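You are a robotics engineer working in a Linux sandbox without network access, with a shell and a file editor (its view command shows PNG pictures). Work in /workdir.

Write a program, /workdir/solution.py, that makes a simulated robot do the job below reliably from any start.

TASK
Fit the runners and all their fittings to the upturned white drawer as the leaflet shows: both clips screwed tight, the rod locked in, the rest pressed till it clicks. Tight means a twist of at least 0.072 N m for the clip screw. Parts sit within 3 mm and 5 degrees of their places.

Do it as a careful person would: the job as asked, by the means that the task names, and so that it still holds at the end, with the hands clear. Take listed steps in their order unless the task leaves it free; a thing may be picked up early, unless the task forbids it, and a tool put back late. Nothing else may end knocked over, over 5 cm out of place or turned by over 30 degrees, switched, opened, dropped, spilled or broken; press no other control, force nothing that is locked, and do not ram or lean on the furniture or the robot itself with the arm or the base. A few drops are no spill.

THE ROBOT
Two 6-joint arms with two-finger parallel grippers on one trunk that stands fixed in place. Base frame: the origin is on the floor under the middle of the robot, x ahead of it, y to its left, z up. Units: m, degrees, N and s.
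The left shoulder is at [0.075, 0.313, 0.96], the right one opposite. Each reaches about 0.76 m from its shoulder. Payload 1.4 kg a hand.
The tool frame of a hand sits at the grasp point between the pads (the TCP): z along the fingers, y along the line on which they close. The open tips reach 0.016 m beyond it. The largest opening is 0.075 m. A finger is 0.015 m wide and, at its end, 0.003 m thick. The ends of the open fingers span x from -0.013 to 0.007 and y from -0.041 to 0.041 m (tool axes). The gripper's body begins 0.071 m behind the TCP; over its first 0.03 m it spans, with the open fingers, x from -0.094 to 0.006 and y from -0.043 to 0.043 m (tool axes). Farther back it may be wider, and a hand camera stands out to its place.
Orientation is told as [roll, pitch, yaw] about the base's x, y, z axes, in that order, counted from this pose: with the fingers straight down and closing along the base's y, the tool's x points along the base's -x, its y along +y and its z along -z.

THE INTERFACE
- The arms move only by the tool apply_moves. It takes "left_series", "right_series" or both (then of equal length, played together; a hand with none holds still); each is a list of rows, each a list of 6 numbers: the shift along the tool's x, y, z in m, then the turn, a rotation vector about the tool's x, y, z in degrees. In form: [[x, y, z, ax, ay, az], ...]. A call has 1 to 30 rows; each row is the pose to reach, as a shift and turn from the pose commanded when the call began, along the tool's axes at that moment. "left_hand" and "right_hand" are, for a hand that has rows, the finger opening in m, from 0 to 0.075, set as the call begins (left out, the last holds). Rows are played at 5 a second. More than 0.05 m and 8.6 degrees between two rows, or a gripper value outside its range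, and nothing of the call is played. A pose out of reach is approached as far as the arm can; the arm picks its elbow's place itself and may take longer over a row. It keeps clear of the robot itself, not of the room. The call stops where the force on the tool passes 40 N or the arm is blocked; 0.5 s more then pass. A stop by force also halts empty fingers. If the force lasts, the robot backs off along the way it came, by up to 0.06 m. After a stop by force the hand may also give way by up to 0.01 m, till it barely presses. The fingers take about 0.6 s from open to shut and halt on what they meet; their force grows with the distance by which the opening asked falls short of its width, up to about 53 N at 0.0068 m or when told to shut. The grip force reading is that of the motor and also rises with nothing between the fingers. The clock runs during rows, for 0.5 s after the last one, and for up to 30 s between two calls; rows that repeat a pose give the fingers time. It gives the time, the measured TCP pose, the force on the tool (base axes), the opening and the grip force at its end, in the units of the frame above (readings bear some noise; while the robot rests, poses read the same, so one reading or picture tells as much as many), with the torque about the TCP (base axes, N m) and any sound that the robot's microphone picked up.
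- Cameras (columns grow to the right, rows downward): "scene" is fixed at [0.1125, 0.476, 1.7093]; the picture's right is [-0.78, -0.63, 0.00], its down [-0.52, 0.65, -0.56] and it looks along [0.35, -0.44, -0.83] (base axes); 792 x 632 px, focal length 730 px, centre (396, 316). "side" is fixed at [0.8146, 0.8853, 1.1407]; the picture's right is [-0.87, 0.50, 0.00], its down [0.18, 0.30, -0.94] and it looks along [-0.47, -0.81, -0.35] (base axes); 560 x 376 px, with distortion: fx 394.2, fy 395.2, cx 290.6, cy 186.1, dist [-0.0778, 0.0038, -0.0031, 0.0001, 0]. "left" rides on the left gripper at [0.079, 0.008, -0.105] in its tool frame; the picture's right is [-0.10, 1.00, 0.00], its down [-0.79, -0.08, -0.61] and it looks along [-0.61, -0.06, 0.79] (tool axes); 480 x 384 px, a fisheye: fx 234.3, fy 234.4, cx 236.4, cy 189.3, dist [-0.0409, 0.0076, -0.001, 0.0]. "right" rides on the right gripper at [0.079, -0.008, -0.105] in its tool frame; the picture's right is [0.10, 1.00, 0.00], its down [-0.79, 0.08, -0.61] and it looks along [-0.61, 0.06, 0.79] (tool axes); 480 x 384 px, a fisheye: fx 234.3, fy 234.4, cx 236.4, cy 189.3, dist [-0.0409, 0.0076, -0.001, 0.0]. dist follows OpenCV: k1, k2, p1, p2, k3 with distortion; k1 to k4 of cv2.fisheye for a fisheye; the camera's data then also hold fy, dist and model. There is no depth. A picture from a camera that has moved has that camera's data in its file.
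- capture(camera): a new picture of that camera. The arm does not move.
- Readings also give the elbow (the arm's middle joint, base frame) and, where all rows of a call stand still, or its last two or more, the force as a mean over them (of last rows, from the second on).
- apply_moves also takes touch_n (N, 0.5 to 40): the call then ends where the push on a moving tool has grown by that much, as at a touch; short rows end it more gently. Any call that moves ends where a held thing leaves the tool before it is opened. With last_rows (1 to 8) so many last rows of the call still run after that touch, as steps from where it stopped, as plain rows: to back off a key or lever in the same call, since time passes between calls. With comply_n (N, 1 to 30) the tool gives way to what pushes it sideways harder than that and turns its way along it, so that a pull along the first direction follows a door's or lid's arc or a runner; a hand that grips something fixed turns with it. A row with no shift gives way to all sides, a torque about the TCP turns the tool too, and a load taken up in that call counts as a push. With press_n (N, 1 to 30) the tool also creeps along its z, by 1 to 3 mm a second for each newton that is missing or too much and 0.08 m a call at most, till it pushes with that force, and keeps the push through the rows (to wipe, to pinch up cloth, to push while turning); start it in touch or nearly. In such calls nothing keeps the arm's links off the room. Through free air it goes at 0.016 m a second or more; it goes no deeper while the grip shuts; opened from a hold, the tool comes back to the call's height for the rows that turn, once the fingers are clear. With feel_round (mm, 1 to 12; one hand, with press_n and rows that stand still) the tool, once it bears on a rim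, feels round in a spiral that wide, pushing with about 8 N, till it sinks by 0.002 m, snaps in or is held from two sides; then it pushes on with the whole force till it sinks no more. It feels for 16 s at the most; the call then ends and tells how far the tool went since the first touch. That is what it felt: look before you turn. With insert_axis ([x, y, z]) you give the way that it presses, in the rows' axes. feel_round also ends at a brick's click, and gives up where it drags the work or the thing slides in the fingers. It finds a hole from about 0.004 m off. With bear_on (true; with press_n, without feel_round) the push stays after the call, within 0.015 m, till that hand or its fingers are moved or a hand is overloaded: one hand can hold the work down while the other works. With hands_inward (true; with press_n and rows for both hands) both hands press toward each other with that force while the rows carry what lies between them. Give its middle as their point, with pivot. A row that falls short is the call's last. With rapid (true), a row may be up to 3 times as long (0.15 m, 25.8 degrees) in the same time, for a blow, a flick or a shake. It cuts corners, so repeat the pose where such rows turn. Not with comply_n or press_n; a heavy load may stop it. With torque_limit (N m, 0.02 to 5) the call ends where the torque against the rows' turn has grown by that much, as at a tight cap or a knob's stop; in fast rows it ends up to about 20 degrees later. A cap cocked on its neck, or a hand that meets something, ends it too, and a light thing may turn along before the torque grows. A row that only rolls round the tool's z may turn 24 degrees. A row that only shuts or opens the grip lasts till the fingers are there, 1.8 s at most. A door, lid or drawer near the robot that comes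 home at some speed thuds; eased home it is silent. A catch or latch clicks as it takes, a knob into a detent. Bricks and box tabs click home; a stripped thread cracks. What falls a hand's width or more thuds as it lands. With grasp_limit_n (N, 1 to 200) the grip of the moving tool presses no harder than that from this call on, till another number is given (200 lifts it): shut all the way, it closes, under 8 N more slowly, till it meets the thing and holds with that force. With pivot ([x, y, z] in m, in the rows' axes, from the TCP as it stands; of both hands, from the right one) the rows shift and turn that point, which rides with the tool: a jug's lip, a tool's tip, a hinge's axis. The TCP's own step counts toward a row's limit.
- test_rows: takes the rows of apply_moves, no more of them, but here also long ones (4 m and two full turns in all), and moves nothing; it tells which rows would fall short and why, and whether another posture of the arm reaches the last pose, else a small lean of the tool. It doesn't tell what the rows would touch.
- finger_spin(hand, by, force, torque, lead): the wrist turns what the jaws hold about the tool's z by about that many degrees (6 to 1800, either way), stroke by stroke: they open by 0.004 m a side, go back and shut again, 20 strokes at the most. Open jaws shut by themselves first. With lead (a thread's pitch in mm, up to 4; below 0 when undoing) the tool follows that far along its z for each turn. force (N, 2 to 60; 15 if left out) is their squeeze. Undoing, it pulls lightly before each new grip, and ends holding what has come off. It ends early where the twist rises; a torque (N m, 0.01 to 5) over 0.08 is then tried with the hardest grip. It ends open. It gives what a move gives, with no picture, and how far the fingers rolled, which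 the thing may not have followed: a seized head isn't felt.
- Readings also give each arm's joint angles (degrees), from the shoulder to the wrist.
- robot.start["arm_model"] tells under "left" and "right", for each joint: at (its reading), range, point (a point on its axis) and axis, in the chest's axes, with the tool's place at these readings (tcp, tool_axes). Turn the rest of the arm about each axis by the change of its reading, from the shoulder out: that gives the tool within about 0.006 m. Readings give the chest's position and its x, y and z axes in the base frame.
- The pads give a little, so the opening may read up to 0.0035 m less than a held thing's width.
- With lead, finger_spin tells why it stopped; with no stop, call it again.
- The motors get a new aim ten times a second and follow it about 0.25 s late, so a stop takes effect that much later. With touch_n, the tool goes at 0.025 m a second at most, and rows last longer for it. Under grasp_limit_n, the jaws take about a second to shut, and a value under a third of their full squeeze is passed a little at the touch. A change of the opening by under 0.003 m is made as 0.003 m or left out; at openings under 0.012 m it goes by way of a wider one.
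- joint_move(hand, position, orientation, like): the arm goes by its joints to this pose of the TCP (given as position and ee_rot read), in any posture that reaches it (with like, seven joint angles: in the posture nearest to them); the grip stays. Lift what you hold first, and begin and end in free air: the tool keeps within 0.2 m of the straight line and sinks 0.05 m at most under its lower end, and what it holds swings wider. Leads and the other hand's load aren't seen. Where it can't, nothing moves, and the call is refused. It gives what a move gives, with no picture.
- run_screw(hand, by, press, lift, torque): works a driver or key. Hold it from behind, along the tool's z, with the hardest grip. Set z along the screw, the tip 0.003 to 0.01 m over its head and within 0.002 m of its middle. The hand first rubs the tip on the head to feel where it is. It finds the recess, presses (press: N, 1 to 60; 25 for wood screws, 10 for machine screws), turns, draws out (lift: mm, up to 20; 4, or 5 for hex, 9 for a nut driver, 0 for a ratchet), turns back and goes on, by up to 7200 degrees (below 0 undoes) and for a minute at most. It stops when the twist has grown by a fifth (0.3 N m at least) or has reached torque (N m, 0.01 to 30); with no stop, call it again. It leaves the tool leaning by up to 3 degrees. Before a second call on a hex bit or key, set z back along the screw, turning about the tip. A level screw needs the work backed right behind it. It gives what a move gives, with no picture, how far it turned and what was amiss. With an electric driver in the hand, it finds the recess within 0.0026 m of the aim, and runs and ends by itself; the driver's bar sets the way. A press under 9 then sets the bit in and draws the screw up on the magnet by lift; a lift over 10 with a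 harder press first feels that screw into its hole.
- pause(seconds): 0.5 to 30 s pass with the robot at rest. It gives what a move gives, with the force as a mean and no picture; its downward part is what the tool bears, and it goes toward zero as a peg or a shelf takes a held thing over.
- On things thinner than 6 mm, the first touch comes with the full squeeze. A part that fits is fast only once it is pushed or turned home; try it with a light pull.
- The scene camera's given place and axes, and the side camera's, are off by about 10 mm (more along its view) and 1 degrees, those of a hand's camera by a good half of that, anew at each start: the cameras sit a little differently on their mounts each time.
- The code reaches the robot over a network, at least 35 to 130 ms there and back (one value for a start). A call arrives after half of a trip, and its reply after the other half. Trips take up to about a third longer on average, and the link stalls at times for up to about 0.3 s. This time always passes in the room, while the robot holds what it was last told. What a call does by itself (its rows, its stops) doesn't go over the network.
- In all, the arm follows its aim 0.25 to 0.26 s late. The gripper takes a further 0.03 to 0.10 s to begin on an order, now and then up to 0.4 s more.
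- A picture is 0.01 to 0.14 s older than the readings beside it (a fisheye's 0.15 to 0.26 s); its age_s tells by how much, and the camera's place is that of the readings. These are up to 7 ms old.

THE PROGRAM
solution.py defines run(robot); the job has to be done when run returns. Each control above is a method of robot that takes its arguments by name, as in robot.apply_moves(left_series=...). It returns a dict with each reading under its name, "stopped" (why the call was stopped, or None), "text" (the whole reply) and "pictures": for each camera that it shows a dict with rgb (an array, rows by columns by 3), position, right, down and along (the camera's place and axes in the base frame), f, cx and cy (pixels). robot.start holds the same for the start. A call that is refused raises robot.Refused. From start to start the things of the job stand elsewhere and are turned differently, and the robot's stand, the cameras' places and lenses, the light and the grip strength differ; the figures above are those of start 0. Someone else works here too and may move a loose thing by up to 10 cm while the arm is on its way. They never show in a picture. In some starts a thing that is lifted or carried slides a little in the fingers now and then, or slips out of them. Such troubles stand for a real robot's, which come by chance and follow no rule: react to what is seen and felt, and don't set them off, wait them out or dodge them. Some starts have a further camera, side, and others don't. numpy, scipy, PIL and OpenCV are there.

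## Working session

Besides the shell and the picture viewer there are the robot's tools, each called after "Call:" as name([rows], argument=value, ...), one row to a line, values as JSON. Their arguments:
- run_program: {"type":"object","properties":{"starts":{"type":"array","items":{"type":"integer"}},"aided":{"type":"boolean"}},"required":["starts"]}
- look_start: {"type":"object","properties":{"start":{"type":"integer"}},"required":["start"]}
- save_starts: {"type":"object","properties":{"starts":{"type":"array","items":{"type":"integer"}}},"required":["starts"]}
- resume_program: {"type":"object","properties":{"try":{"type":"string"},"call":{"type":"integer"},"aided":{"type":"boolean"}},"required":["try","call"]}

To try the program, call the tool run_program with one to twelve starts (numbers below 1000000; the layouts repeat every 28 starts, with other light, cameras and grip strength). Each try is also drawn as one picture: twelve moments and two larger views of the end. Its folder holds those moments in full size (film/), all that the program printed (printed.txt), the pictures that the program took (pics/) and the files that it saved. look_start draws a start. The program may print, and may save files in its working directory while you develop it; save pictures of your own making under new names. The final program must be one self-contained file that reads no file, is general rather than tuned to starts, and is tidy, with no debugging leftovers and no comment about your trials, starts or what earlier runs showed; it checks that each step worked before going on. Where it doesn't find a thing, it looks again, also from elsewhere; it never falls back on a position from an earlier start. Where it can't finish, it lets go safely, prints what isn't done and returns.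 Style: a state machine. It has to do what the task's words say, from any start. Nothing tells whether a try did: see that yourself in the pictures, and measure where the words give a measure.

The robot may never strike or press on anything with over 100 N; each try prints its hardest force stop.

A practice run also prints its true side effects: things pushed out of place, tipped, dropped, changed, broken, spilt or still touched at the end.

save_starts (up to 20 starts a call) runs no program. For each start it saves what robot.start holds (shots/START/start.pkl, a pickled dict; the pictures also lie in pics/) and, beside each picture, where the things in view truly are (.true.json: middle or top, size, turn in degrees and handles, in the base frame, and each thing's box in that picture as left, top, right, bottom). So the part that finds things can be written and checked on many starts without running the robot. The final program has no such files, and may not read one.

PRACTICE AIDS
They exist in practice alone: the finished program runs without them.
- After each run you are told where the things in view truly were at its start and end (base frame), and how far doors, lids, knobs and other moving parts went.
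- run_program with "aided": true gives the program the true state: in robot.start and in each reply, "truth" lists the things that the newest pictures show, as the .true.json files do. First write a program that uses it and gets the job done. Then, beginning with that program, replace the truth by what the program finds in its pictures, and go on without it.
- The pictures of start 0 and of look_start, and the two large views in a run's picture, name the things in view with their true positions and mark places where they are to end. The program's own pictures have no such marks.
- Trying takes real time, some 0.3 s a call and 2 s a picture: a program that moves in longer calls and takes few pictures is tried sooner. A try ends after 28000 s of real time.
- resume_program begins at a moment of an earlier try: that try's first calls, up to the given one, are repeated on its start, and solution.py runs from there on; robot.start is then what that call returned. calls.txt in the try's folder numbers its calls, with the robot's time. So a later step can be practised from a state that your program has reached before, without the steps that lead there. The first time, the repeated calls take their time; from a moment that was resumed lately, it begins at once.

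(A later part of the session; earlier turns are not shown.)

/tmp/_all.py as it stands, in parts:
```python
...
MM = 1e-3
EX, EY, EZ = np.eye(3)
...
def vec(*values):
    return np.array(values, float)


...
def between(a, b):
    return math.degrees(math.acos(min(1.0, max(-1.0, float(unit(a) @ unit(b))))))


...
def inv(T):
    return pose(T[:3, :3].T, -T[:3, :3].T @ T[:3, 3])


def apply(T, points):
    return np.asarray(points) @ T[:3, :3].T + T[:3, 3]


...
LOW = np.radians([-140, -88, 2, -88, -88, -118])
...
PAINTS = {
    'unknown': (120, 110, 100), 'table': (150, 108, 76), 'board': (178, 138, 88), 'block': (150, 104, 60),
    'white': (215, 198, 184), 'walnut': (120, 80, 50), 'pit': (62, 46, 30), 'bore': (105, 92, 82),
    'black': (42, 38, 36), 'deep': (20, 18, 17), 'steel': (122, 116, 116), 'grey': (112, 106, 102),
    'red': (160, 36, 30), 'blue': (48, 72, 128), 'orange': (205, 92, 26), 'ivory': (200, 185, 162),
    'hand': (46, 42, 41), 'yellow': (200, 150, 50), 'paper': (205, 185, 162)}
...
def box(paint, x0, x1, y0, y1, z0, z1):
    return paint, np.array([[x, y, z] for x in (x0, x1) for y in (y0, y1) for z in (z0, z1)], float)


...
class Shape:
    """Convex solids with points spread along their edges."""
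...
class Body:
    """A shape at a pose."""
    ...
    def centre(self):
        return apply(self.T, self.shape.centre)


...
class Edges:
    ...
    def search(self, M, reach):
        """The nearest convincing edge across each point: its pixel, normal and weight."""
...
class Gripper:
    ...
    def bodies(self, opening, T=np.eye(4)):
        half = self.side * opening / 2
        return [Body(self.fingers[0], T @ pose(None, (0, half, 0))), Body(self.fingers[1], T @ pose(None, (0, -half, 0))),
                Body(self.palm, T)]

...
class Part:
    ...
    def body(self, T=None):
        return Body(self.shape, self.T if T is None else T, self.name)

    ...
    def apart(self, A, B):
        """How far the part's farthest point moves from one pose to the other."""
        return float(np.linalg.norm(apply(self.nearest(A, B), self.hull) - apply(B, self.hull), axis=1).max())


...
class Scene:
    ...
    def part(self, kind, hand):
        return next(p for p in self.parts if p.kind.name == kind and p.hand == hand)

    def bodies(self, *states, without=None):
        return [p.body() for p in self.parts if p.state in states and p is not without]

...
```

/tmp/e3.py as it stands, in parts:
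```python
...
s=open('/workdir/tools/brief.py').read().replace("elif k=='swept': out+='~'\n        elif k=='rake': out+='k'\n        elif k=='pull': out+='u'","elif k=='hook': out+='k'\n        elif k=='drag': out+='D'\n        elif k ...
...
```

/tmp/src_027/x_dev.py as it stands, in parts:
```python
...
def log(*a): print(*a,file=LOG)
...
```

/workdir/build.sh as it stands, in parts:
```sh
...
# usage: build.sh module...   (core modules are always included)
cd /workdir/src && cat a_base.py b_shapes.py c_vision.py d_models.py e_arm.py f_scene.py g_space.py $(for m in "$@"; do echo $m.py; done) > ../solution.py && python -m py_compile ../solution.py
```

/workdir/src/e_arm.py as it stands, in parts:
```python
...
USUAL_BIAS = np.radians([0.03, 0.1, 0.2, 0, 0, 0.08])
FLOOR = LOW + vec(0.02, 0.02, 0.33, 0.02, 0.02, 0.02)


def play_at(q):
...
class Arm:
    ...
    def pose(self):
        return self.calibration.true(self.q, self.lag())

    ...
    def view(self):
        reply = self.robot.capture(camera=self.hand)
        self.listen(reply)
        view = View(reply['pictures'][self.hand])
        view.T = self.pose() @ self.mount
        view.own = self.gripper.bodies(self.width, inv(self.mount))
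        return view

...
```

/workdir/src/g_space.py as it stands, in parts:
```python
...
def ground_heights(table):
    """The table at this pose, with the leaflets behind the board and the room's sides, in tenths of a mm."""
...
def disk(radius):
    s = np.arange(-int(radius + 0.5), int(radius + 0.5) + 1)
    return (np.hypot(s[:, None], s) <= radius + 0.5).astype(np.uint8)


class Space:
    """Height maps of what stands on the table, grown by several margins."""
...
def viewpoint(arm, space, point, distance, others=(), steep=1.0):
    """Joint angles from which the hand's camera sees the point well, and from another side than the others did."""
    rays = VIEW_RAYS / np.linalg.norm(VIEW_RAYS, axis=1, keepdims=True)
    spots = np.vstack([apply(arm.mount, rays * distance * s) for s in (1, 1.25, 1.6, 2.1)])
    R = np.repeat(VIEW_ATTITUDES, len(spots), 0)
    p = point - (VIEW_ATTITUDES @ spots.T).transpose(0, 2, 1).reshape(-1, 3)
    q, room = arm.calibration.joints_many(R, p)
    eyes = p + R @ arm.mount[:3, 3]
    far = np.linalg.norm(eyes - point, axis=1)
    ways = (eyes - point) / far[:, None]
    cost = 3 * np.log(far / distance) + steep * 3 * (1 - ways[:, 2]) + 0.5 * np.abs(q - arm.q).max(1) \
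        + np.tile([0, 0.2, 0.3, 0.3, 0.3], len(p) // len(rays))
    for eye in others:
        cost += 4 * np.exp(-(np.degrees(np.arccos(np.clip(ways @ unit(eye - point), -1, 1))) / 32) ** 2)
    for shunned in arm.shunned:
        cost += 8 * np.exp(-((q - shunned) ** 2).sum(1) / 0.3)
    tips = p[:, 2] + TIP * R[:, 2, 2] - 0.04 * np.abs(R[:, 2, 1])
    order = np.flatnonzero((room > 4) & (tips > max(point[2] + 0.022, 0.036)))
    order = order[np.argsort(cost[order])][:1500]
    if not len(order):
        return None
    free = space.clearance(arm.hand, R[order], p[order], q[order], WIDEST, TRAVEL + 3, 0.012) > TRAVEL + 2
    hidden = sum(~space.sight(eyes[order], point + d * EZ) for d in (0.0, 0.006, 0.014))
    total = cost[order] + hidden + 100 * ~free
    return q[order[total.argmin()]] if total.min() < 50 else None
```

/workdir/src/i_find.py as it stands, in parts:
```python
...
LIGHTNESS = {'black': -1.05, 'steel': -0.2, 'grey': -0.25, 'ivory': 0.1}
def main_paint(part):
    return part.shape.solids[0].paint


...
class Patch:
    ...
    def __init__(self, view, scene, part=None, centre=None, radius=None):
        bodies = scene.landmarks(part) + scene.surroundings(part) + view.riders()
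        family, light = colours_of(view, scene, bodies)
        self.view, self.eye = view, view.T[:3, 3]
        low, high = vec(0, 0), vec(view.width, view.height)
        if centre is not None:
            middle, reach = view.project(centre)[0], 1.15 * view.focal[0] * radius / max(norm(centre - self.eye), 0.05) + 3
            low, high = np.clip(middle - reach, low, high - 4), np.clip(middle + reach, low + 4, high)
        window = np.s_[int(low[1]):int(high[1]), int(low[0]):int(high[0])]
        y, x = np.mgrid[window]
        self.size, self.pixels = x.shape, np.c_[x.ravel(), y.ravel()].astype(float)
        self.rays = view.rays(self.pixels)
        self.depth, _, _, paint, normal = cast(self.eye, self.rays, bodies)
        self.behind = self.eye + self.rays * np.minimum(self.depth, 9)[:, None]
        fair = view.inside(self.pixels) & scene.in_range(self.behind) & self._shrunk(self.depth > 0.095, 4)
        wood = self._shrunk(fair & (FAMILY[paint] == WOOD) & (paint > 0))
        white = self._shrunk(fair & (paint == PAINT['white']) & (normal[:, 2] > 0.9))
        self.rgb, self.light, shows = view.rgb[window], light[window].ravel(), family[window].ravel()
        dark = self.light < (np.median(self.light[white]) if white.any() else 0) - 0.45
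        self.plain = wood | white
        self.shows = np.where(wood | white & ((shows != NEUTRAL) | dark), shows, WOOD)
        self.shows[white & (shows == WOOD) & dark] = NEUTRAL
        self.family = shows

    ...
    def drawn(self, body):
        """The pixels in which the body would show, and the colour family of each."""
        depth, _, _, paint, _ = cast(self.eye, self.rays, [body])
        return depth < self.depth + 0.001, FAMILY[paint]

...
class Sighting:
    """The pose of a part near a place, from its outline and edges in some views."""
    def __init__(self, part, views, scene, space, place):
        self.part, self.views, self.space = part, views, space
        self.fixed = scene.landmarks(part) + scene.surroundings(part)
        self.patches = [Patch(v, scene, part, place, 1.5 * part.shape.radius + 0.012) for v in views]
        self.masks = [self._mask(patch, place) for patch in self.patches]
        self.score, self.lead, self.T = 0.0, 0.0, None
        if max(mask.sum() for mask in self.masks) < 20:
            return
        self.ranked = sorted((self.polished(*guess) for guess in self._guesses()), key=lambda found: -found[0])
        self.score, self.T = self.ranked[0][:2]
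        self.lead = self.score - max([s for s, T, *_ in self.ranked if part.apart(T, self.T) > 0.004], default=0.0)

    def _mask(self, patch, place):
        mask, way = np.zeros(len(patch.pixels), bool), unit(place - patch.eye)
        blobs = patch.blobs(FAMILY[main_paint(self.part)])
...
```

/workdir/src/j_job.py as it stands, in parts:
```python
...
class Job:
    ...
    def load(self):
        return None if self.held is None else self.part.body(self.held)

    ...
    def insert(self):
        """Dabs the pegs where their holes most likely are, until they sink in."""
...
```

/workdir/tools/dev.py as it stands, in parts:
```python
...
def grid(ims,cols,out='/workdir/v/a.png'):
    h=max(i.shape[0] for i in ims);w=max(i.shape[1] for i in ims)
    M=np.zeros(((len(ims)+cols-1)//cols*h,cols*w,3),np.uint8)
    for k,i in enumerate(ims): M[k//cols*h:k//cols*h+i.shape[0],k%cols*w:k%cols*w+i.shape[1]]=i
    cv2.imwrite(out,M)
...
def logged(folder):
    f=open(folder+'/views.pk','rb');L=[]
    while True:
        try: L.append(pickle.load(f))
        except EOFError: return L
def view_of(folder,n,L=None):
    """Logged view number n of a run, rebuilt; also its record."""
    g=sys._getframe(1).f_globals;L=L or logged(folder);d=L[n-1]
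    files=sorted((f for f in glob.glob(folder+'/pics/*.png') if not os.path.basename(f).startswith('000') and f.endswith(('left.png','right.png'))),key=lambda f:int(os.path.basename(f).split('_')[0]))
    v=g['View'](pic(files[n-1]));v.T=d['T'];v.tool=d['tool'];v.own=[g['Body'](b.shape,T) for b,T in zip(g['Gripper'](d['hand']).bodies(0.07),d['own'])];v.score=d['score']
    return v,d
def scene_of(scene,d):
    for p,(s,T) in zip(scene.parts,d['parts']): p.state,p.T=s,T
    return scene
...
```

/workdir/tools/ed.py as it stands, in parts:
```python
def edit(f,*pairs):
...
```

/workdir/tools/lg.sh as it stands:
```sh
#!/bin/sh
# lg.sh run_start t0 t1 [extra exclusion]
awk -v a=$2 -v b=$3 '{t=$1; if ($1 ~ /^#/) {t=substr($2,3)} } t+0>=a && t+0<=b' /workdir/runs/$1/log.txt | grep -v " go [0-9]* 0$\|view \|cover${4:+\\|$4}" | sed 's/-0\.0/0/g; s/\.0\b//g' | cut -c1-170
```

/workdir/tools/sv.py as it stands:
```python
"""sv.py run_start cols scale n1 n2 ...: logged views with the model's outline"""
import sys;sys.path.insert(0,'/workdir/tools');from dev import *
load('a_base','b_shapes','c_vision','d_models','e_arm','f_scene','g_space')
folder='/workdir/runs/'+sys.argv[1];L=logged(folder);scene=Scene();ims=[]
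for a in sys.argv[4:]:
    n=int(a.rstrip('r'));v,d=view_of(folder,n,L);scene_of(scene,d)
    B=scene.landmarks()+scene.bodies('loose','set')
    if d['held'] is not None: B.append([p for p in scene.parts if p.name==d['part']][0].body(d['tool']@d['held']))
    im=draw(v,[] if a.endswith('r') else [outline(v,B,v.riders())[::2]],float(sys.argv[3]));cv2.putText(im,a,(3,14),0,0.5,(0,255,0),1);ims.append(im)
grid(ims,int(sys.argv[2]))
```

```bash
cd /workdir && sh tools/lg.sh 030_start293 356 425 "anchor" | cut -c1-170 | head -40; echo; sh tools/lg.sh 030_start280 506 516 | cut -c1-170;  sh tools/lg.sh 030_start280 634 700 | cut -c1-170 | head -20; echo; sh tools/lg.sh 030_start287 587 680 "anchor\|pull" | cut -c1-250 | head -20;  sh tools/lg.sh 030_start287 664 672 | cut -c1-150 | head -20
```

```text
  356 sighting ((left lock 0.74)) 0.12 tilt 1/0 ERR[0.3 -0.4 0.2]
  356 spot [292.1 299.5 7] -0.7 left lock
  356 == left damper loose 2 #181 [252.5 43.6 7.7] tilt 90
  356 take R 11.2/27.3 w16 o31 lean55c cz-0.4 tip [18.7 -4.3 9.2] c [-0.3 0.4 -0.9] ROUGH
  356 hook 0.04723 0 () ()
  356 == left damper lost 2 #181 [252.5 43.6 7.7] tilt 90
  372 sighting ((left damper 0.77)) 0.11 tilt 90/90 ERR[0.8 -1.6 0.1]
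  372 spot [253.8 34 7] -1.1 left damper
  372 == left damper loose 3 #188 [252.3 41.8 8.1] tilt 90
  372 take R 9/25 w16 o31 lean55c cz-0.4 tip [18.6 -4.4 9.2] c [-0.3 0.4 -0.9] ROUGH
  372 hook 0.04708 0 () ()
  372 == left damper lost 3 #188 [252.3 41.8 8.1] tilt 90
  380 sighting ((left damper 0.75)) 0.12 tilt 89/90 ERR[0.6 -1.4 0.3]
  380 spot [254.3 31.7 7] -1.2 left damper
  380 == left damper loose 4 #194 [252 42 8.3] tilt 89
  380 take R 7.9/23.9 w16 o31 lean55c cz-0.4 tip [18.5 -4.7 9.1] c [-0.3 0.4 -0.9] ROUGH
  380 hook 0.04709 0 () ()
  380 == left damper lost 4 #194 [252 42 8.3] tilt 89
  389 sighting ((left damper 0.78)) 0.09 tilt 89/90 ERR[0.7 -1.3 0.1]
  389 spot [255 30.6 7] -1.2 left damper
  389 == left damper loose 5 #200 [252.1 42.1 8.1] tilt 89
  389 take R 9/25 w16 o31 lean55c cz-0.4 tip [18.5 -4.6 9.1] c [-0.3 0.4 -0.9] ROUGH
  400 hover 0.48 0.85 [0.1 0.2 0.3 -2.1 -0.3 -1.7] tilt 89/90 ERR[1 -1.2 0]
  411 reach 3 [8.4 4.2 14.4] [8.8 4.4 14.8] [0.3 1 2 0 0 0.8]
  421 == right bearing loose 2 #212 [214.5 -243.9 11] tilt 90
  421 take R 2.9/12.2 w36 o51 lean40c cz-0.2 tip [0 0.2 11.6] c [-0.8 0.2 -0.6] ROUGH

  506 sighting ((right bearing 0.8)) 0.09 tilt 91
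  506 == left bearing loose 1 #233 [230.8 86.6 11.2] tilt 91
  506 take NONE
  515 drag left 055 lean40c cz0 [56.3 395 34.7]
  634 sighting ((right bearing 0.56)) 0.04 tilt 90/90 ERR[1.5 -0.6 -0.1]
  634 spot [115.7 62 105] 0.9 right bearing
  634 == left bearing lost 1 #304 [230.8 86.6 11.2] tilt 91
  648 sighting ((left bearing 0)) 0 False
  648 spot [312.9 50.7 7] -0.2 None
  658 sighting ((left bearing 0)) 0 False
  658 spot [62.5 237.8 25] 0.4 None
  658 go 5 9.041
  665 go 5 10.68
  670 sighting ((left bearing 0)) 0 False
  670 spot [137.7 63.5 25] 4.7 None
  680 sighting ((left bearing 0)) 0 False
  680 spot [9 233.2 25] 4.9 None
  687 sighting ((left bearing 0)) 0 False

  587 sighting ((right lock 0.64)) 0.12 tilt 44
  587 spot [243.9 -299.3 7] -1.2 right lock
  587 == left bearing loose 2 #288 [251.2 182.3 11.1] tilt 90
  587 take NONE
  594 hook 0.04276 11 lean60c cz0.9 [33 -9.9 9.1]
  607 reach 3 [-0.2 1.1 -2.6] [1 -2.3 2.4] [0.3 1.5 2.2 0.1 -0.5 0.4]
  616 hooked [1.3 -0.9 0.7] TRUE([224.8 176.7 11] 25 90)
  619 == left bearing lost 2 #298 [251.2 182.3 11.1] tilt 90
  639 sighting ((left bearing 0.86)) 0.1 tilt 90/90 ERR[1 -0.5 0]
  639 spot [210.3 174 7] -0.9 left bearing
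  639 == left bearing loose 3 #305 [208.9 177.1 11] tilt 90
  639 take L 6.8/16.6 w32 o38 lean45c cz0.2 tip [-8.2 -0.2 10.3] c [0.2 0.2 1] ROUGH
  639 drag left 055 lean40c cz0 [-63.7 395 34.7]
  651 reach 1 [-3.1 -1.1 -1] [0 0.3 0.9] [0.1 1.2 2.5 0.6 -0.5 0.5]
   #330 t=671 apply_moves {'left hand out of reach, approached as far as the arm can': "row 1 (row 1: the arm would meet the robot's body; short by 0.003 m and 0 degrees)
  671 TROUBLE drag Trouble() (drag)
  664 pull 17 -6.951 [13 0.2 -0.9] 0.0199
  665 pull 17 -10.92 [12.7 -0.5 -2] 0.0199
  666 pull 17 -17.24 [11.7 -0.4 -0.4] 0.0199
  667 pull 17 -23.22 [10.8 0.1 0.6] 0.0199
  668 pull 17 -27.08 [13.8 1.7 -1.2] 0.0199
  669 pull 17 -33.81 [11.1 2.2 0.6] 0.0199
  670 pull 17 -41.12 [12.5 1.5 -0.2] 0.0199
  670 pull 17 -49.66 [10.3 3.1 0.8] 0.0199
   #330 t=671 apply_moves {'left hand out of reach, approached as far as the arm can': "row 1 (row 1: the arm would meet the robot's body; short by 0.
  671 TROUBLE drag Trouble() (drag)
```

```bash
cd /workdir && export OMP_NUM_THREADS=1 && awk '$1>=634 && $1<=650' runs/030_start280/log.txt | grep -v " go " | cut -c1-140; awk '$1>=395 && $1<=425' runs/030_start293/log.txt | grep view; n=$(awk '$1>=635 && $1<=650 && $2=="view" {printf "%s ", $3}' runs/030_start280/log.txt); python tools/sv.py 030_start280 4 0.85 $n
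```

```text
  634   view 102 #304 0.48 [0.4 0.3 0.9 -0.1 -0.0 -0.0]
  634 sighting ((right bearing 0.56)) 0.04 tilt 90/90 ERR[1.5 -0.6 -0.1]
  634 spot [115.7 62.0 105.0] 0.9 right bearing
  634 == left bearing lost 1 #304 [230.8 86.6 11.2] tilt 91
  639   view 103 #306 0.65 [-3.6 -0.7 0.4 0.1 -0.0 -0.1]
  641   view 104 #308 0.1 [0.0 0.0 0.0 0.0 0.0 0.0]
  644   view 105 #310 0.83 [0.7 -0.0 0.1 0.0 -0.1 0.1]
  648   view 106 #312 0 [0.0 0.0 0.0 0.0 0.0 0.0]
  648 sighting ((left bearing 0)) 0 False
  648 spot [312.9 50.7 7.0] -0.2 None
  400   view 72 #203 0.66 [-0.8 -0.2 -0.6 -0.2 0.0 0.2]
```

View /workdir/v/a.png

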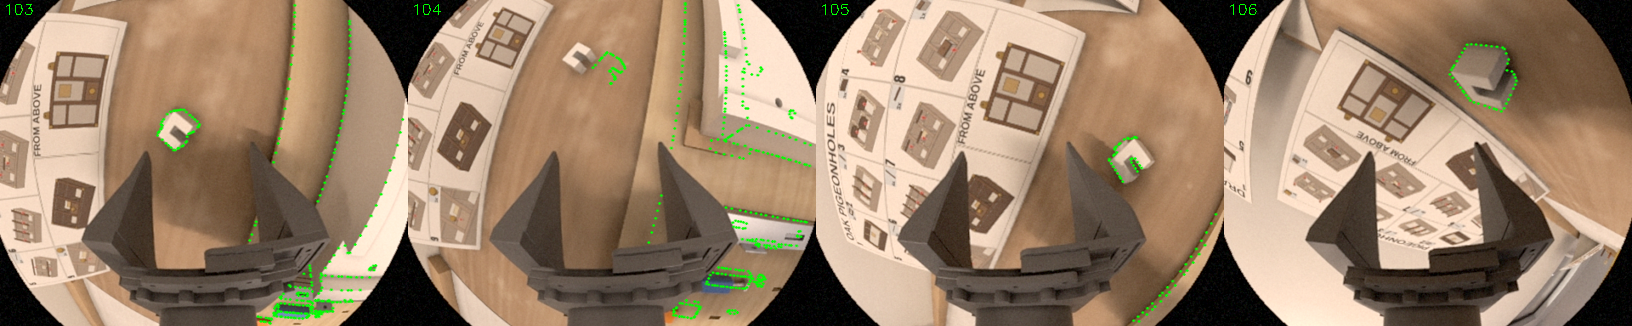

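```bash
cd /workdir && export OMP_NUM_THREADS=1 && cat > tools/st.py <<'EOF'
"""st.py run_start n: states of the parts at a logged view"""
import sys;sys.path.insert(0,'/workdir/tools');from dev import *
load('a_base','b_shapes','c_vision','d_models','e_arm','f_scene')
d=logged('/workdir/runs/'+sys.argv[1])[int(sys.argv[2])-1];scene=scene_of(Scene(),d)
print(d['hand'],np.degrees(d['q']).round(0),[(p.name,p.state,(p.body().centre()*1e3).round().tolist()) for p in scene.parts if p.state not in('slot','home')])
EOF
python tools/st.py 030_start280 103;python tools/st.py 030_start280 104; sh tools/lg.sh 030_start280 596 634 | cut -c1-150
```

```text
  596 sighting ((right buffer 0.8)) 0.19 tilt 90/91 ERR[-0.5 0 -0.5]
  596 spot [-28.6 -32.8 92] -1.2 right buffer
  596 == right bearing lost 2 #287 [43.8 -21.7 95.9] tilt 91
  608 sighting ((right bearing 0.33)) 0.01 tilt 91
  614 sighting ((right bearing 0.27)) 0.01 tilt 90
  614 spot [45 -21.7 92] -1.1 None
  620 sighting ((right bearing 0.51)) 0 tilt 90/90 ERR[2.3 -0.8 -0.3]
  624 sighting ((right bearing 0.56)) 0 tilt 90/90 ERR[-4.4 3.6 -0.1]
  634 sighting ((right bearing 0.56)) 0.04 tilt 90/90 ERR[1.5 -0.6 -0.1]
  634 spot [115.7 62 105] 0.9 right bearing
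  634 == left bearing lost 1 #304 [230.8 86.6 11.2] tilt 91Traceback (most recent call last):
  File "/workdir/tools/st.py", line 4, in <module>
    d=logged('/workdir/runs/'+sys.argv[1])[int(sys.argv[2])-1];scene=scene_of(Scene(),d)
                                                                              ~~~~~^^
  File "/tmp/_all.py", line 1120, in __init__
    self.ground = ground_heights(self.table.T)
                  ^^^^^^^^^^^^^^
NameError: name 'ground_heights' is not defined
Traceback (most recent call last):
  File "/workdir/tools/st.py", line 4, in <module>
    d=logged('/workdir/runs/'+sys.argv[1])[int(sys.argv[2])-1];scene=scene_of(Scene(),d)
                                                                              ~~~~~^^
  File "/tmp/_all.py", line 1120, in __init__
    self.ground = ground_heights(self.table.T)
                  ^^^^^^^^^^^^^^
NameError: name 'ground_heights' is not defined
```

```bash
cd /workdir && export OMP_NUM_THREADS=1 && sed -i "s/'f_scene')/'f_scene','g_space')/" tools/st.py && python tools/st.py 030_start280 103;python tools/st.py 030_start280 104; sh tools/lg.sh 030_start280 462 506 | cut -c1-150;  grep -n "sighting\|spot\|==" runs/030_start280/log.txt | awk '$2>=206 && $2<=252' | cut -c1-140
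```

```text
left [  -7.   77.   38.   45.   12. -112.] [('left lever', 'loose', [-31.0, 20.0, 92.0]), ('left buffer', 'loose', [39.0, 28.0, 93.0]), ('right buffer', 'loose', [-27.0, -33.0, 93.0]), ('left bearing', 'lost', [231.0, 87.0, 11.0]), ('right bearing', 'loose', [265.0, 69.0, 11.0]), ('right lock', 'lost', [-5.0, -453.0, 7.0])]
left [   8.   62.   70.   23.   35. -105.] [('left lever', 'loose', [-31.0, 20.0, 92.0]), ('left buffer', 'loose', [39.0, 28.0, 93.0]), ('right buffer', 'loose', [-27.0, -33.0, 93.0]), ('left bearing', 'lost', [231.0, 87.0, 11.0]), ('right bearing', 'loose', [265.0, 69.0, 11.0]), ('right lock', 'lost', [-5.0, -453.0, 7.0])]
  462 sighting ((right buffer 0.77)) 0.13 tilt 90/91 ERR[0.2 0.1 -0.3]
  462 == right bearing loose 1 #214 [223.5 -237.8 10.9] tilt 91
  462 take R 4.1/17.4 w32 o42 lean45c cz-0.2 tip [0.6 0.2 7.3] c [-0.9 0.2 -0.3] ROUGH
  468 hover 0.76 0.77 [0.3 0.5 -0.2 0.4 -0.2 0.4] tilt 90
  479 reach 3 [0.7 1.9 -1.1] [1.1 0 -1.1] [0.3 1 2 -0.1 -0.2 0.4]
  481 shut 0.0278 0.03232 53.1
  481 held 0.02 0.59 28 [-4 0 -5 0.1 35.4 -0.1] tilt 122
  484 leave (False lean69c cz-0.2 [35.4 -37.8 101.5] tilt 101)
  488 held 0 0 0 [0 0 0 0 0 0] tilt 103
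  499 laid [38.8 -31.5 94.4] 
  506 sighting ((right bearing 0.8)) 0.09 tilt 91
  506 == left bearing loose 1 #233 [230.8 86.6 11.2] tilt 91
  506 take NONE
130:  206 sighting ((right buffer 0.76)) 0.09 tilt 90/91 ERR[0.5 0.3 -0.2]
131:  206 spot [198.6 -346.6 7.0] -0.5 right buffer
132:  206 == right bearing lost 0 #111 [210.6 -228.7 10.6] tilt 90
139:  219 sighting ((right bearing 0.79)) 0.09 tilt 91/90 ERR[0.9 -0.4 -0.1]
140:  219 spot [225.9 -235.7 7.0] -0.9 right bearing
141:  219 == left bearing lost 0 #117 [198.4 94.9 10.9] tilt 90
148:  233 sighting ((left bearing 0.52)) 0.01 tilt 90/90 ERR[0.7 -0.2 2.5]
151:  236 sighting ((left bearing 0.75)) 0.23 tilt 91/90 ERR[0.5 -0.1 0.2]
152:  236 spot [233.2 95.8 7.0] -0.5 left bearing
153:  236 == right lock lost 0 #125 [-3.8 -457.8 6.4] tilt 1
160:  252 sighting ((right lock 0.8)) 0.13 tilt 1
161:  252 spot [-4.5 -454.1 7.0] -0.8 right lock
162:  252 == left lever loose 1 #131 [235.4 176.4 6.6] tilt 91
```

```bash
cd /workdir && export OMP_NUM_THREADS=1 && awk '$1>=597 && $1<=625' runs/030_start280/log.txt | grep "view" | cut -c1-140; n=$(awk '$1>=597 && $1<=625 && $2=="view" {printf "%s ", $3}' runs/030_start280/log.txt); python tools/sv.py 030_start280 4 0.85 $n
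```

```text
  601   view 95 #289 0.73 [-2.7 -0.5 -0.3 -0.1 -0.1 -0.0]
  604   view 96 #291 0.79 [-0.3 0.5 -0.1 0.1 0.1 0.1]
  608   view 97 #293 0.74 [-0.1 -0.9 0.5 0.0 -0.0 0.0]
  614   view 98 #295 0.77 [0.6 0.8 0.4 -0.1 -0.1 0.1]
  616   view 99 #297 0.75 [-0.7 0.1 -0.0 0.0 0.0 -0.1]
  620   view 100 #299 0.86 [0.3 -0.4 -0.1 -0.1 0.0 0.1]
  624   view 101 #301 0.65 [-0.1 -0.0 0.5 -0.1 -0.0 -0.0]
```

View /workdir/v/a.png

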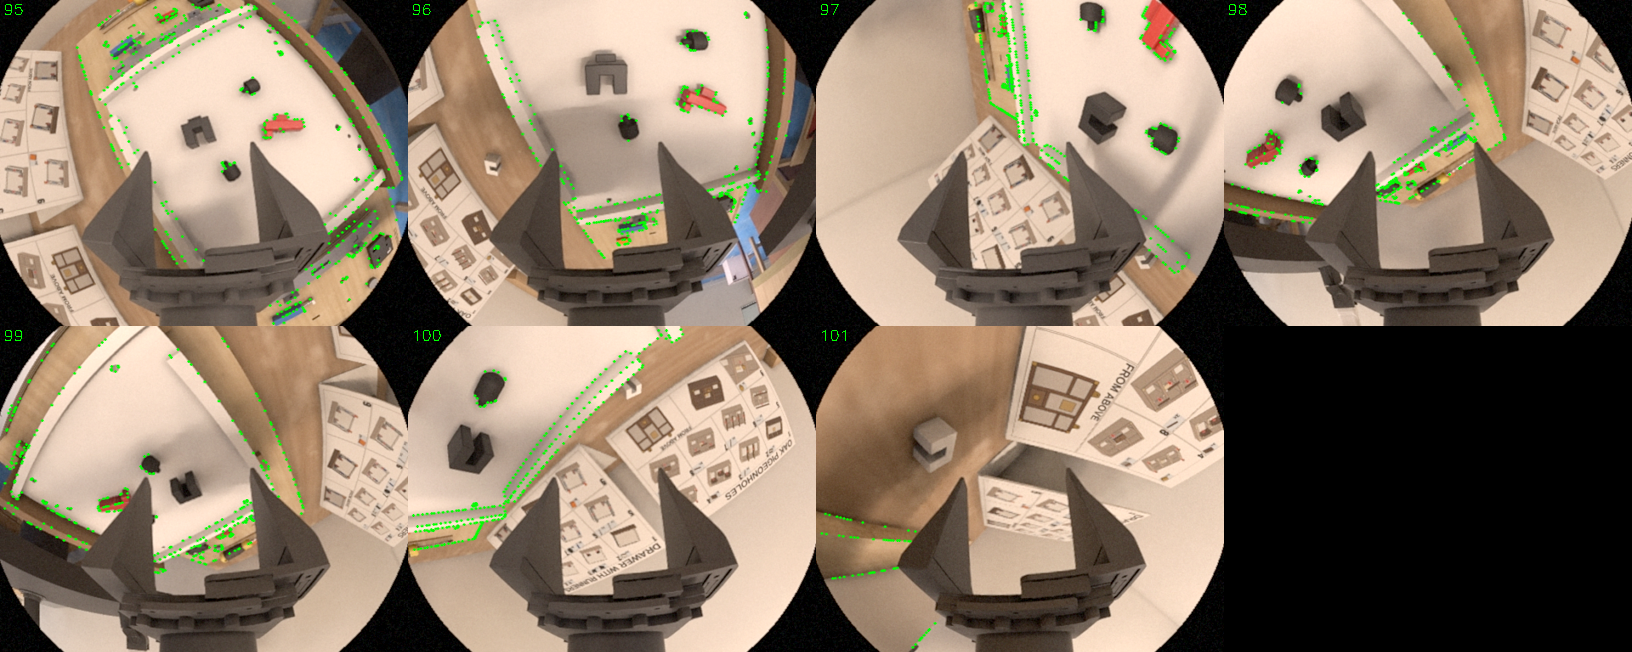

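```bash
cd /workdir && export OMP_NUM_THREADS=1 && sed -n 20,72p src/c_vision.py; cat tools/ed.py; grep -n "HANDLE_Y\|LEAST_BEND\|^UPPER\|^FORE\|^WRIST\|^TIP" src/*.py | head; sed -n 120,157p src/d_models.py
```

```text
    def slopes(self, sigma):
        if sigma not in self._slopes:
            soft = cv2.GaussianBlur(self.rgb, (0, 0), sigma)
            self._slopes[sigma] = [cv2.Scharr(soft, -1, dx, 1 - dx, scale=1 / 32) for dx in (1, 0)]
        return self._slopes[sigma]

    def _bent(self, a):
        k, a2 = self.dist, a * a
        return a * (1 + a2 * (k[0] + a2 * (k[1] + a2 * (k[2] + a2 * k[3]))))

    def _distort(self, u):
        k1, k2, p1, p2, k3 = self.dist
        x, y = u[:, 0], u[:, 1]
        r2 = np.minimum(x * x + y * y, 2.0)
        s = 1 + r2 * (k1 + r2 * (k2 + r2 * k3))
        return np.c_[x * s + 2 * p1 * x * y + p2 * (r2 + 2 * x * x), y * s + p1 * (r2 + 2 * y * y) + 2 * p2 * x * y]

    def project(self, points):
        c = (np.atleast_2d(points) - self.T[:3, 3]) @ self.T[:3, :3]
        if self.model == 'fisheye':
            r = np.maximum(np.hypot(c[:, 0], c[:, 1]), 1e-9)
            u = c[:, :2] * (self._bent(np.minimum(np.arctan2(r, c[:, 2]), 1.8)) / r)[:, None]
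        else:
            u = self._distort(c[:, :2] / np.maximum(c[:, 2:], 1e-4))
        return u * self.focal + self.middle

    def rays(self, pixels):
        u = (np.atleast_2d(pixels) - self.middle) / self.focal
        if self.model == 'fisheye':
            r = np.maximum(np.hypot(u[:, 0], u[:, 1]), 1e-9)
            a = r.copy()
            for _ in range(6):
                a += r - self._bent(a)
            c = np.c_[u * (np.sin(a) / r)[:, None], np.cos(a)]
        else:
            v = u.copy()
            for _ in range(6):
                v += u - self._distort(v)
            c = np.c_[v, np.ones(len(v))]
            c /= np.linalg.norm(c, axis=1, keepdims=True)
        return c @ self.T[:3, :3].T

    def inside(self, pixels, margin=3):
        x, y = pixels[:, 0], pixels[:, 1]
        ok = (x > margin) & (y > margin) & (x < self.width - 1 - margin) & (y < self.height - 1 - margin)
        if self.model == 'fisheye':
            ok &= np.hypot(x - self.middle[0], y - self.middle[1]) < 1.05 * self.focal[0] - margin
        return ok

    def riders(self):
        return [b.moved(self.T) for b in self.own] + self.others

    def sample(self, image, pixels, how=cv2.INTER_LINEAR):
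def edit(f,*pairs):
    s=open('/workdir/src/'+f).read()
    for a,b in pairs:
        if isinstance(a,tuple):
            i=s.index(a[0]);j=s.index(a[1],i) if a[1] else len(s);s=s[:i]+b+s[j:]
        else:
            assert s.count(a)==1,(f,a,s.count(a));s=s.replace(a,b)
    open('/workdir/src/'+f,'w').write(s)
src/a_base.py:83:UPPER, FORE, LINK, FORE_BEND = 0.264, 0.25226, 0.074, math.radians(13.76)
src/a_base.py:84:WRIST = vec(-0.044, 0, -0.1663)
src/a_base.py:88:LEAST_BEND = 13
src/a_base.py:169:    room = np.minimum(np.degrees(np.minimum(q - LOW, HIGH - q).min(1)), (np.degrees(q[:, 2] - FORE_BEND) - LEAST_BEND) / 2)
src/d_models.py:8:HANDLE_Y = 395 * MM
src/d_models.py:129:TIP, WIDEST = 10.9 * MM, 0.075
src/f_scene.py:84:        return apply(inv(self.table.T), HANDLE_Y * SIGN[hand] * EY)[0]
src/g_space.py:28:TIP_SKIN = int((SKIN[:, 4] == 0).sum())
src/h_grasp.py:398:    return nudge(np.r_[0, 0, 0, 0, 0, -SIGN[hand] * distance / (HANDLE_Y + 0.43)], -0.43 * SIGN[hand] * EY)
src/h_grasp.py:409:        p = np.array([[x * MM - R[0, 0] @ GRIP_POINT, HANDLE_Y * arm.side, depth * MM - lowest] for x in places])
            box('walnut', -132.8, -114.9, -154.8, 154.8, BOARD_TOP, 110)] + both_sides(half)


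# ---------------------------------------------------------------- the gripper, in mm and in its tool frame

FINGER = [(9.6, 6.8, -3.9, 0, 0, 2.5, 3.4), (8.2, 6.5, -5.4, 0, 0, 3.1, 3.8), (-4.3, 6.7, -16.5, 0.6, 0, 5.2, 5.7),
          (-17.3, 6.9, -28.9, 1.5, 0.9, 7.5, 8.2), (-33.7, 7.1, -43.1, 2.7, 1.8, 14.1, 14.9),
          (-46.7, 7, -58, 3.4, 3.4, 19.7, 20.6), (-55.9, 7.6, -80.4, 5.6, 4.9, 22.8, 24.5), (-67.6, 8.2, -92, 7.5, 6, 24.6, 24.6)]
LONG_FINGER = FINGER[:-1] + [(-74.4, 4, -73, 7.5, 8.9, 25.4, 22.3)]
TIP, WIDEST = 10.9 * MM, 0.075


def finger_solids(profile, x0, x1):
    """A finger whose pad lies in the plane y = 0, and its slide."""
    rings = [[[near, a, z], [far, b, z], [near, c, z], [far, d, z]] for z, near, far, a, b, c, d in profile]
    return [('hand', np.array(upper + lower, float)) for upper, lower in zip(rings, rings[1:])] + [box('hand', x0, x1, -35, 20, -77, -69.5)]


def palm_solids():
    return [box('hand', -84, 0, -36.9, 36.9, -91.3, -75.9), peg('hand', -44, 0, 28.8, -165, -91.5, sides=12)]


class Gripper:
    """The bodies of a hand and the place where its camera is meant to sit."""

    def __init__(self, hand):
        self.side = side = SIGN[hand]
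        self.fingers = [Shape(mirrored(finger_solids(LONG_FINGER, -33.4, 7.7), side), 2),
                        Shape(mirrored(finger_solids(FINGER, -93.7, -46.3), -side), 2)]
        self.palm = Shape(palm_solids(), 3)
        along = unit(vec(-0.6085, -0.06 * side, 0.7914))
        right = unit(np.cross(along, EZ))
        self.camera = pose(np.c_[right, np.cross(along, right), along], (0.0798, 0.0078 * side, -0.11))

    def bodies(self, opening, T=np.eye(4)):
        half = self.side * opening / 2
        return [Body(self.fingers[0], T @ pose(None, (0, half, 0))), Body(self.fingers[1], T @ pose(None, (0, -half, 0))),
                Body(self.palm, T)]
```

```bash
cd /workdir && export OMP_NUM_THREADS=1 && mkdir -p bak && cp -r src bak/src_0130 && cat > /tmp/e.py <<'EOF'
import sys;sys.path.insert(0,'/workdir/tools');from ed import edit
edit('e_arm.py',
("FLOOR = LOW + vec(0.02, 0.02, 0.33, 0.02, 0.02, 0.02)\n","FLOOR = LOW + vec(0.02, 0.02, 0.33, 0.02, 0.02, 0.02)\nTRUNK = Shape([box('hand', -50, 166, -440, 440, 790, 857)], 100)\n"),
("        view.own = self.gripper.bodies(self.width, inv(self.mount))\n","        view.own, view.others = self.gripper.bodies(self.width, inv(self.mount)), [Body(TRUNK, self.calibration.base)]\n"))
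edit('g_space.py',
("""    total = cost[order] + hidden + 100 * ~free
""","""    eye, spot = (apply(inv(arm.calibration.base), P) for P in (eyes[order], point))
    passing = eye + (spot - eye) * np.clip((eye[:, 2:] - 0.857) / np.maximum(eye[:, 2:] - spot[2], MM), 0, 1)
    hidden = hidden + np.clip((0.195 - passing[:, 0]) / 0.005, 0, 6) * (np.abs(passing[:, 1]) < 0.47)
    total = cost[order] + hidden + 100 * ~free
"""))
edit('i_find.py',
("""        dark = self.light < (np.median(self.light[white]) if white.any() else 0) - 0.45
""","""        shade = cv2.morphologyEx(light, cv2.MORPH_CLOSE, np.ones((45, 45)))[window].ravel()
        dark = self.light < np.maximum(shade, (np.median(self.light[white]) if white.any() else 0) - 0.4) - 0.45
"""),
("""        self.score, self.T = self.ranked[0][:2]
        self.lead = self.score - max([s for s, T, *_ in self.ranked if part.apart(T, self.T) > 0.004], default=0.0)
""","""        self.score, self.T = self.ranked[0][:2]
        self.lead = self.score - max([s for s, T, *_ in self.ranked if part.apart(T, self.T) > 0.004], default=0.0)
        self.light = np.median(np.concatenate([patch.light[mask] for patch, mask in zip(self.patches, self.masks)]))
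        self.score -= np.interp(abs(self.light - LIGHTNESS.get(list(PAINTS)[main_paint(part)], self.light)), (0.55, 0.95), (0, 0.3))
"""))
EOF
python /tmp/e.py; cat > tools/t_sight.py <<'EOF'
"""t_sight.py run_start bx,by 'part name' x,y,z views..."""
import sys;sys.path.insert(0,'/workdir/tools');from dev import *
load('a_base','b_shapes','c_vision','d_models','e_arm','f_scene','g_space','i_find')
def sight(run,b,names,place,ns,show=None):
    folder='/workdir/runs/'+run;L=logged(folder);scene=Scene();V=[]
    for n in ns:
        v,d=view_of(folder,n,L);v.others=[Body(TRUNK,d.get('base',pose(None,(-b[0],-b[1],-.72))))];V.append(v)
    scene_of(scene,d)
    if 'table' in d: scene.table=Body(scene.table.shape,d['table'],'table');scene.ground=ground_heights(d['table'])
    sp=Space(scene);out=[]
    for name in names:
        p=[p for p in scene.parts if p.name==name][0];p.state='lost';s=Sighting(p,V,scene,sp,vec(*place)*MM)
        out.append((name,round(float(s.score),2),round(float(s.lead),2),round(float(getattr(s,'light',9)),2),s.T is not None and (p.body(s.T).centre()*1e3).round().tolist(),s.T is not None and round(between(s.T[:3,2],EZ)),np.round(s.ranked[0][2:4],2).tolist() if s.T is not None else 0))
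        if show is not None and name==names[0]:
            for pt,m in zip(s.patches,s.masks):
                im=(np.clip(pt.rgb/np.percentile(pt.view.rgb,99),0,1)**.7*255).astype(np.uint8)[:,:,::-1].copy();a=im.copy();a[m.reshape(pt.size)]=(255,0,255);a[~pt.plain.reshape(pt.size)]//=3
                if s.T is not None: dr=pt.drawn(p.body(s.T))[0].reshape(pt.size);a[dr&~cv2.erode(dr.astype(np.uint8),disk(1)).astype(bool)]=(0,255,0)
                show+=[cv2.resize(x,(200,200),interpolation=cv2.INTER_NEAREST) for x in(im,a)]
    print(run,ns,out)
if __name__=='__main__':
    S=[]
    sight('030_start280',(.45,.055),['right bearing','left bearing'],(45,-21.7,92),[95,96,97,98],S)
    sight('030_start280',(.45,.055),['left bearing','right bearing'],(265,69,11),[101,103],S)
    sight('030_start302',(.403,-.065),['left buffer','left wheel','left bearing'],(-186,322,7),[23,24,25,26],S)
    sight('030_start302',(.403,-.065),['right wheel','right buffer'],(-185,-267,7),[40,41,42,43],S)
    grid(S,8)
EOF
python tools/t_sight.py; awk '($1>=751 && $1<=766 || $1>=776 && $1<=797) && $2=="view"' runs/030_start1134/log.txt
```

```text
030_start280 [95, 96, 97, 98] [('right bearing', 0.84, 0.03, -0.96, [43.0, -22.0, 96.0], 91, [0.88, 0.78]), ('left bearing', 0.49, 0.04, -0.96, [43.0, -22.0, 96.0], 91, [0.88, 0.65])]
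030_start280 [101, 103] [('left bearing', 0.0, 0.0, 9.0, False, False, 0), ('right bearing', 0.24, 0.01, 0.02, [259.0, 72.0, 11.0], 90, [0.89, 0.01])]
030_start302 [23, 24, 25, 26] [('left buffer', 0.58, 0.05, -1.53, [-186.0, 323.0, 8.0], 90, [0.75, 0.34]), ('left wheel', 0.25, 0.01, -1.53, [-184.0, 323.0, 8.0], 42, [0.8, 0.18]), ('left bearing', 0.18, 0.02, -1.53, [-196.0, 324.0, 14.0], 179, [0.75, 0.09])]
030_start302 [40, 41, 42, 43] [('right wheel', 0.68, 0.12, -0.53, [-185.0, -267.0, 8.0], 40, [0.85, 0.43]), ('right buffer', 0.49, 0.05, -0.53, [-184.0, -267.0, 9.0], 90, [0.72, 0.14])]
  751   view 57 #359 0.83 [0.3 -1.8 0.4 0.1 0.1 -0.2]
  756   view 58 #361 0.66 [0.3 -0.9 0.4 -0.1 -0.0 -0.0]
  760   view 59 #363 0.43 [-0.2 -1.2 0.1 -0.0 0.0 -0.2]
  766   view 60 #365 0.66 [0.6 -1.2 0.7 0.0 -0.1 -0.0]
  776   view 62 #369 0.57 [-0.6 1.2 -0.1 0.1 -0.0 0.1]
  781   view 63 #371 0.62 [-0.0 -0.4 0.0 -0.1 0.0 0.3]
  790   view 64 #376 0.6 [0.3 0.6 -0.2 0.1 -0.1 -0.1]
  796   view 65 #378 0.2 [0.0 0.0 0.0 0.0 0.0 0.0]
```

View /workdir/v/a.png

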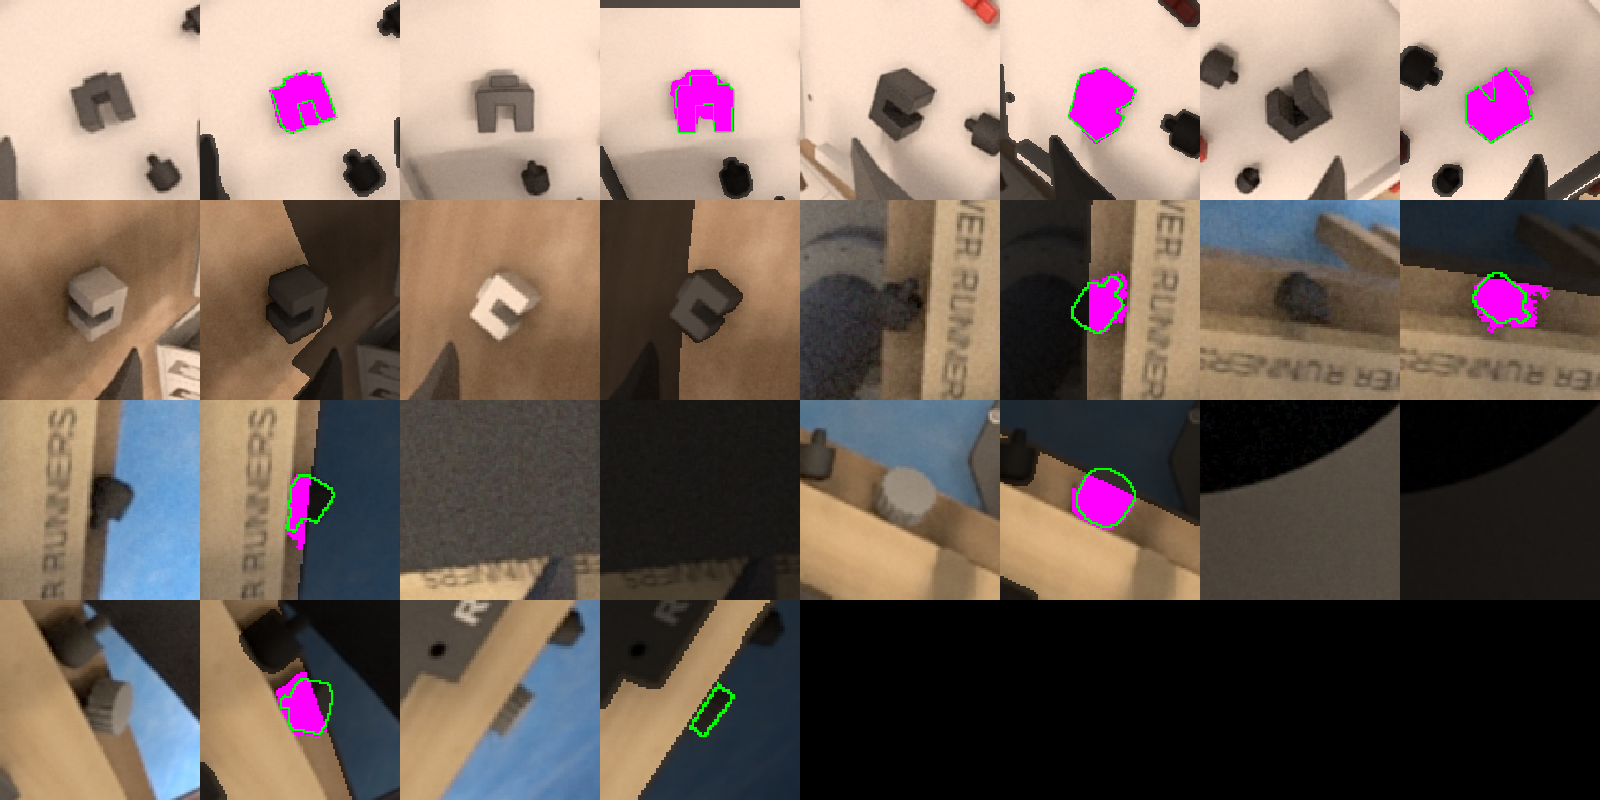

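```bash
cd /workdir && export OMP_NUM_THREADS=1 && cat > tools/t_reg.py <<'EOF'
import sys,re;sys.path.insert(0,'/workdir/tools');from dev import *
load('a_base','b_shapes','c_vision','d_models','e_arm','f_scene','g_space','i_find')
import collections;lights=collections.defaultdict(list)
for folder in sorted(glob.glob('/workdir/runs/'+sys.argv[1])):
    L=logged(folder);scene=Scene();views=[];last=None;count=0;b=None
    for l in open(folder+'/log.txt'):
        w=l.split()
        if len(w)<2 or l.startswith('   #'): continue
        if w[1]=='board': b=np.array(re.findall(r'-?[\d.]+',l)[1:3],float)*MM
        if w[1]=='drag': break
        if w[1]=='view': views.append(int(w[2]))
        if w[1]=='sighting': count+=1;last=(l,views[-(count+1):])
        elif w[1] not in('view','go'):
            m=re.match(r'.*spot \[(.*)\] \S+ (left \w+|right \w+|rod)',l)
            if m and last:
                old=float(re.search(r'(-?[\d.]+)\)',last[0])[1]);V=[]
                for n in last[1]:
                    v,d=view_of(folder,n,L);v.others=[Body(TRUNK,pose(None,(-b[0],-b[1],-.72)))];V.append(v)
                scene_of(scene,d);p=[p for p in scene.parts if p.name==m[2]][0];s=Sighting(p,V,scene,Space(scene),np.array(m[1].split(),float)*MM)
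                lights[list(PAINTS)[main_paint(p)]].append(round(float(getattr(s,'light',9)),2))
                if abs(s.score-old)>0.07: print(folder[-12:],w[0],m[2],m[1],old,round(s.score,2),lights[list(PAINTS)[main_paint(p)]][-1])
            count,last=0,None
for k,v in lights.items(): print(k,sorted(v))
EOF
(python tools/t_reg.py '027*' > /tmp/r1.txt 2>&1 &) ; timeout 500 python tools/t_reg.py '030*'; sleep 20; cat /tmp/r1.txt
```

```text
black [-1.67, -1.65, -1.55, -1.54, -1.54, -1.52, -1.51, -1.5, -1.5, -1.48, -1.47, -1.45, -1.43, -1.36, -1.33, -1.32, -1.31, -1.15, -1.11, -1.05, -1.04]
orange [-0.94, -0.53, -0.44, -0.3, -0.16]
ivory [-0.17, -0.02, -0.01, -0.0, 0.04, 0.04, 0.11, 0.3]
red [-1.27, -1.24, -1.23, -1.14, -1.1]
blue [-0.56, -0.49, -0.44, -0.4]
steel [-0.37]
grey [-0.56, -0.48, -0.45, -0.35, -0.17]
```

```bash
sleep 30; cat /tmp/r1.txt; pgrep -f t_reg
```

```text
12510
```

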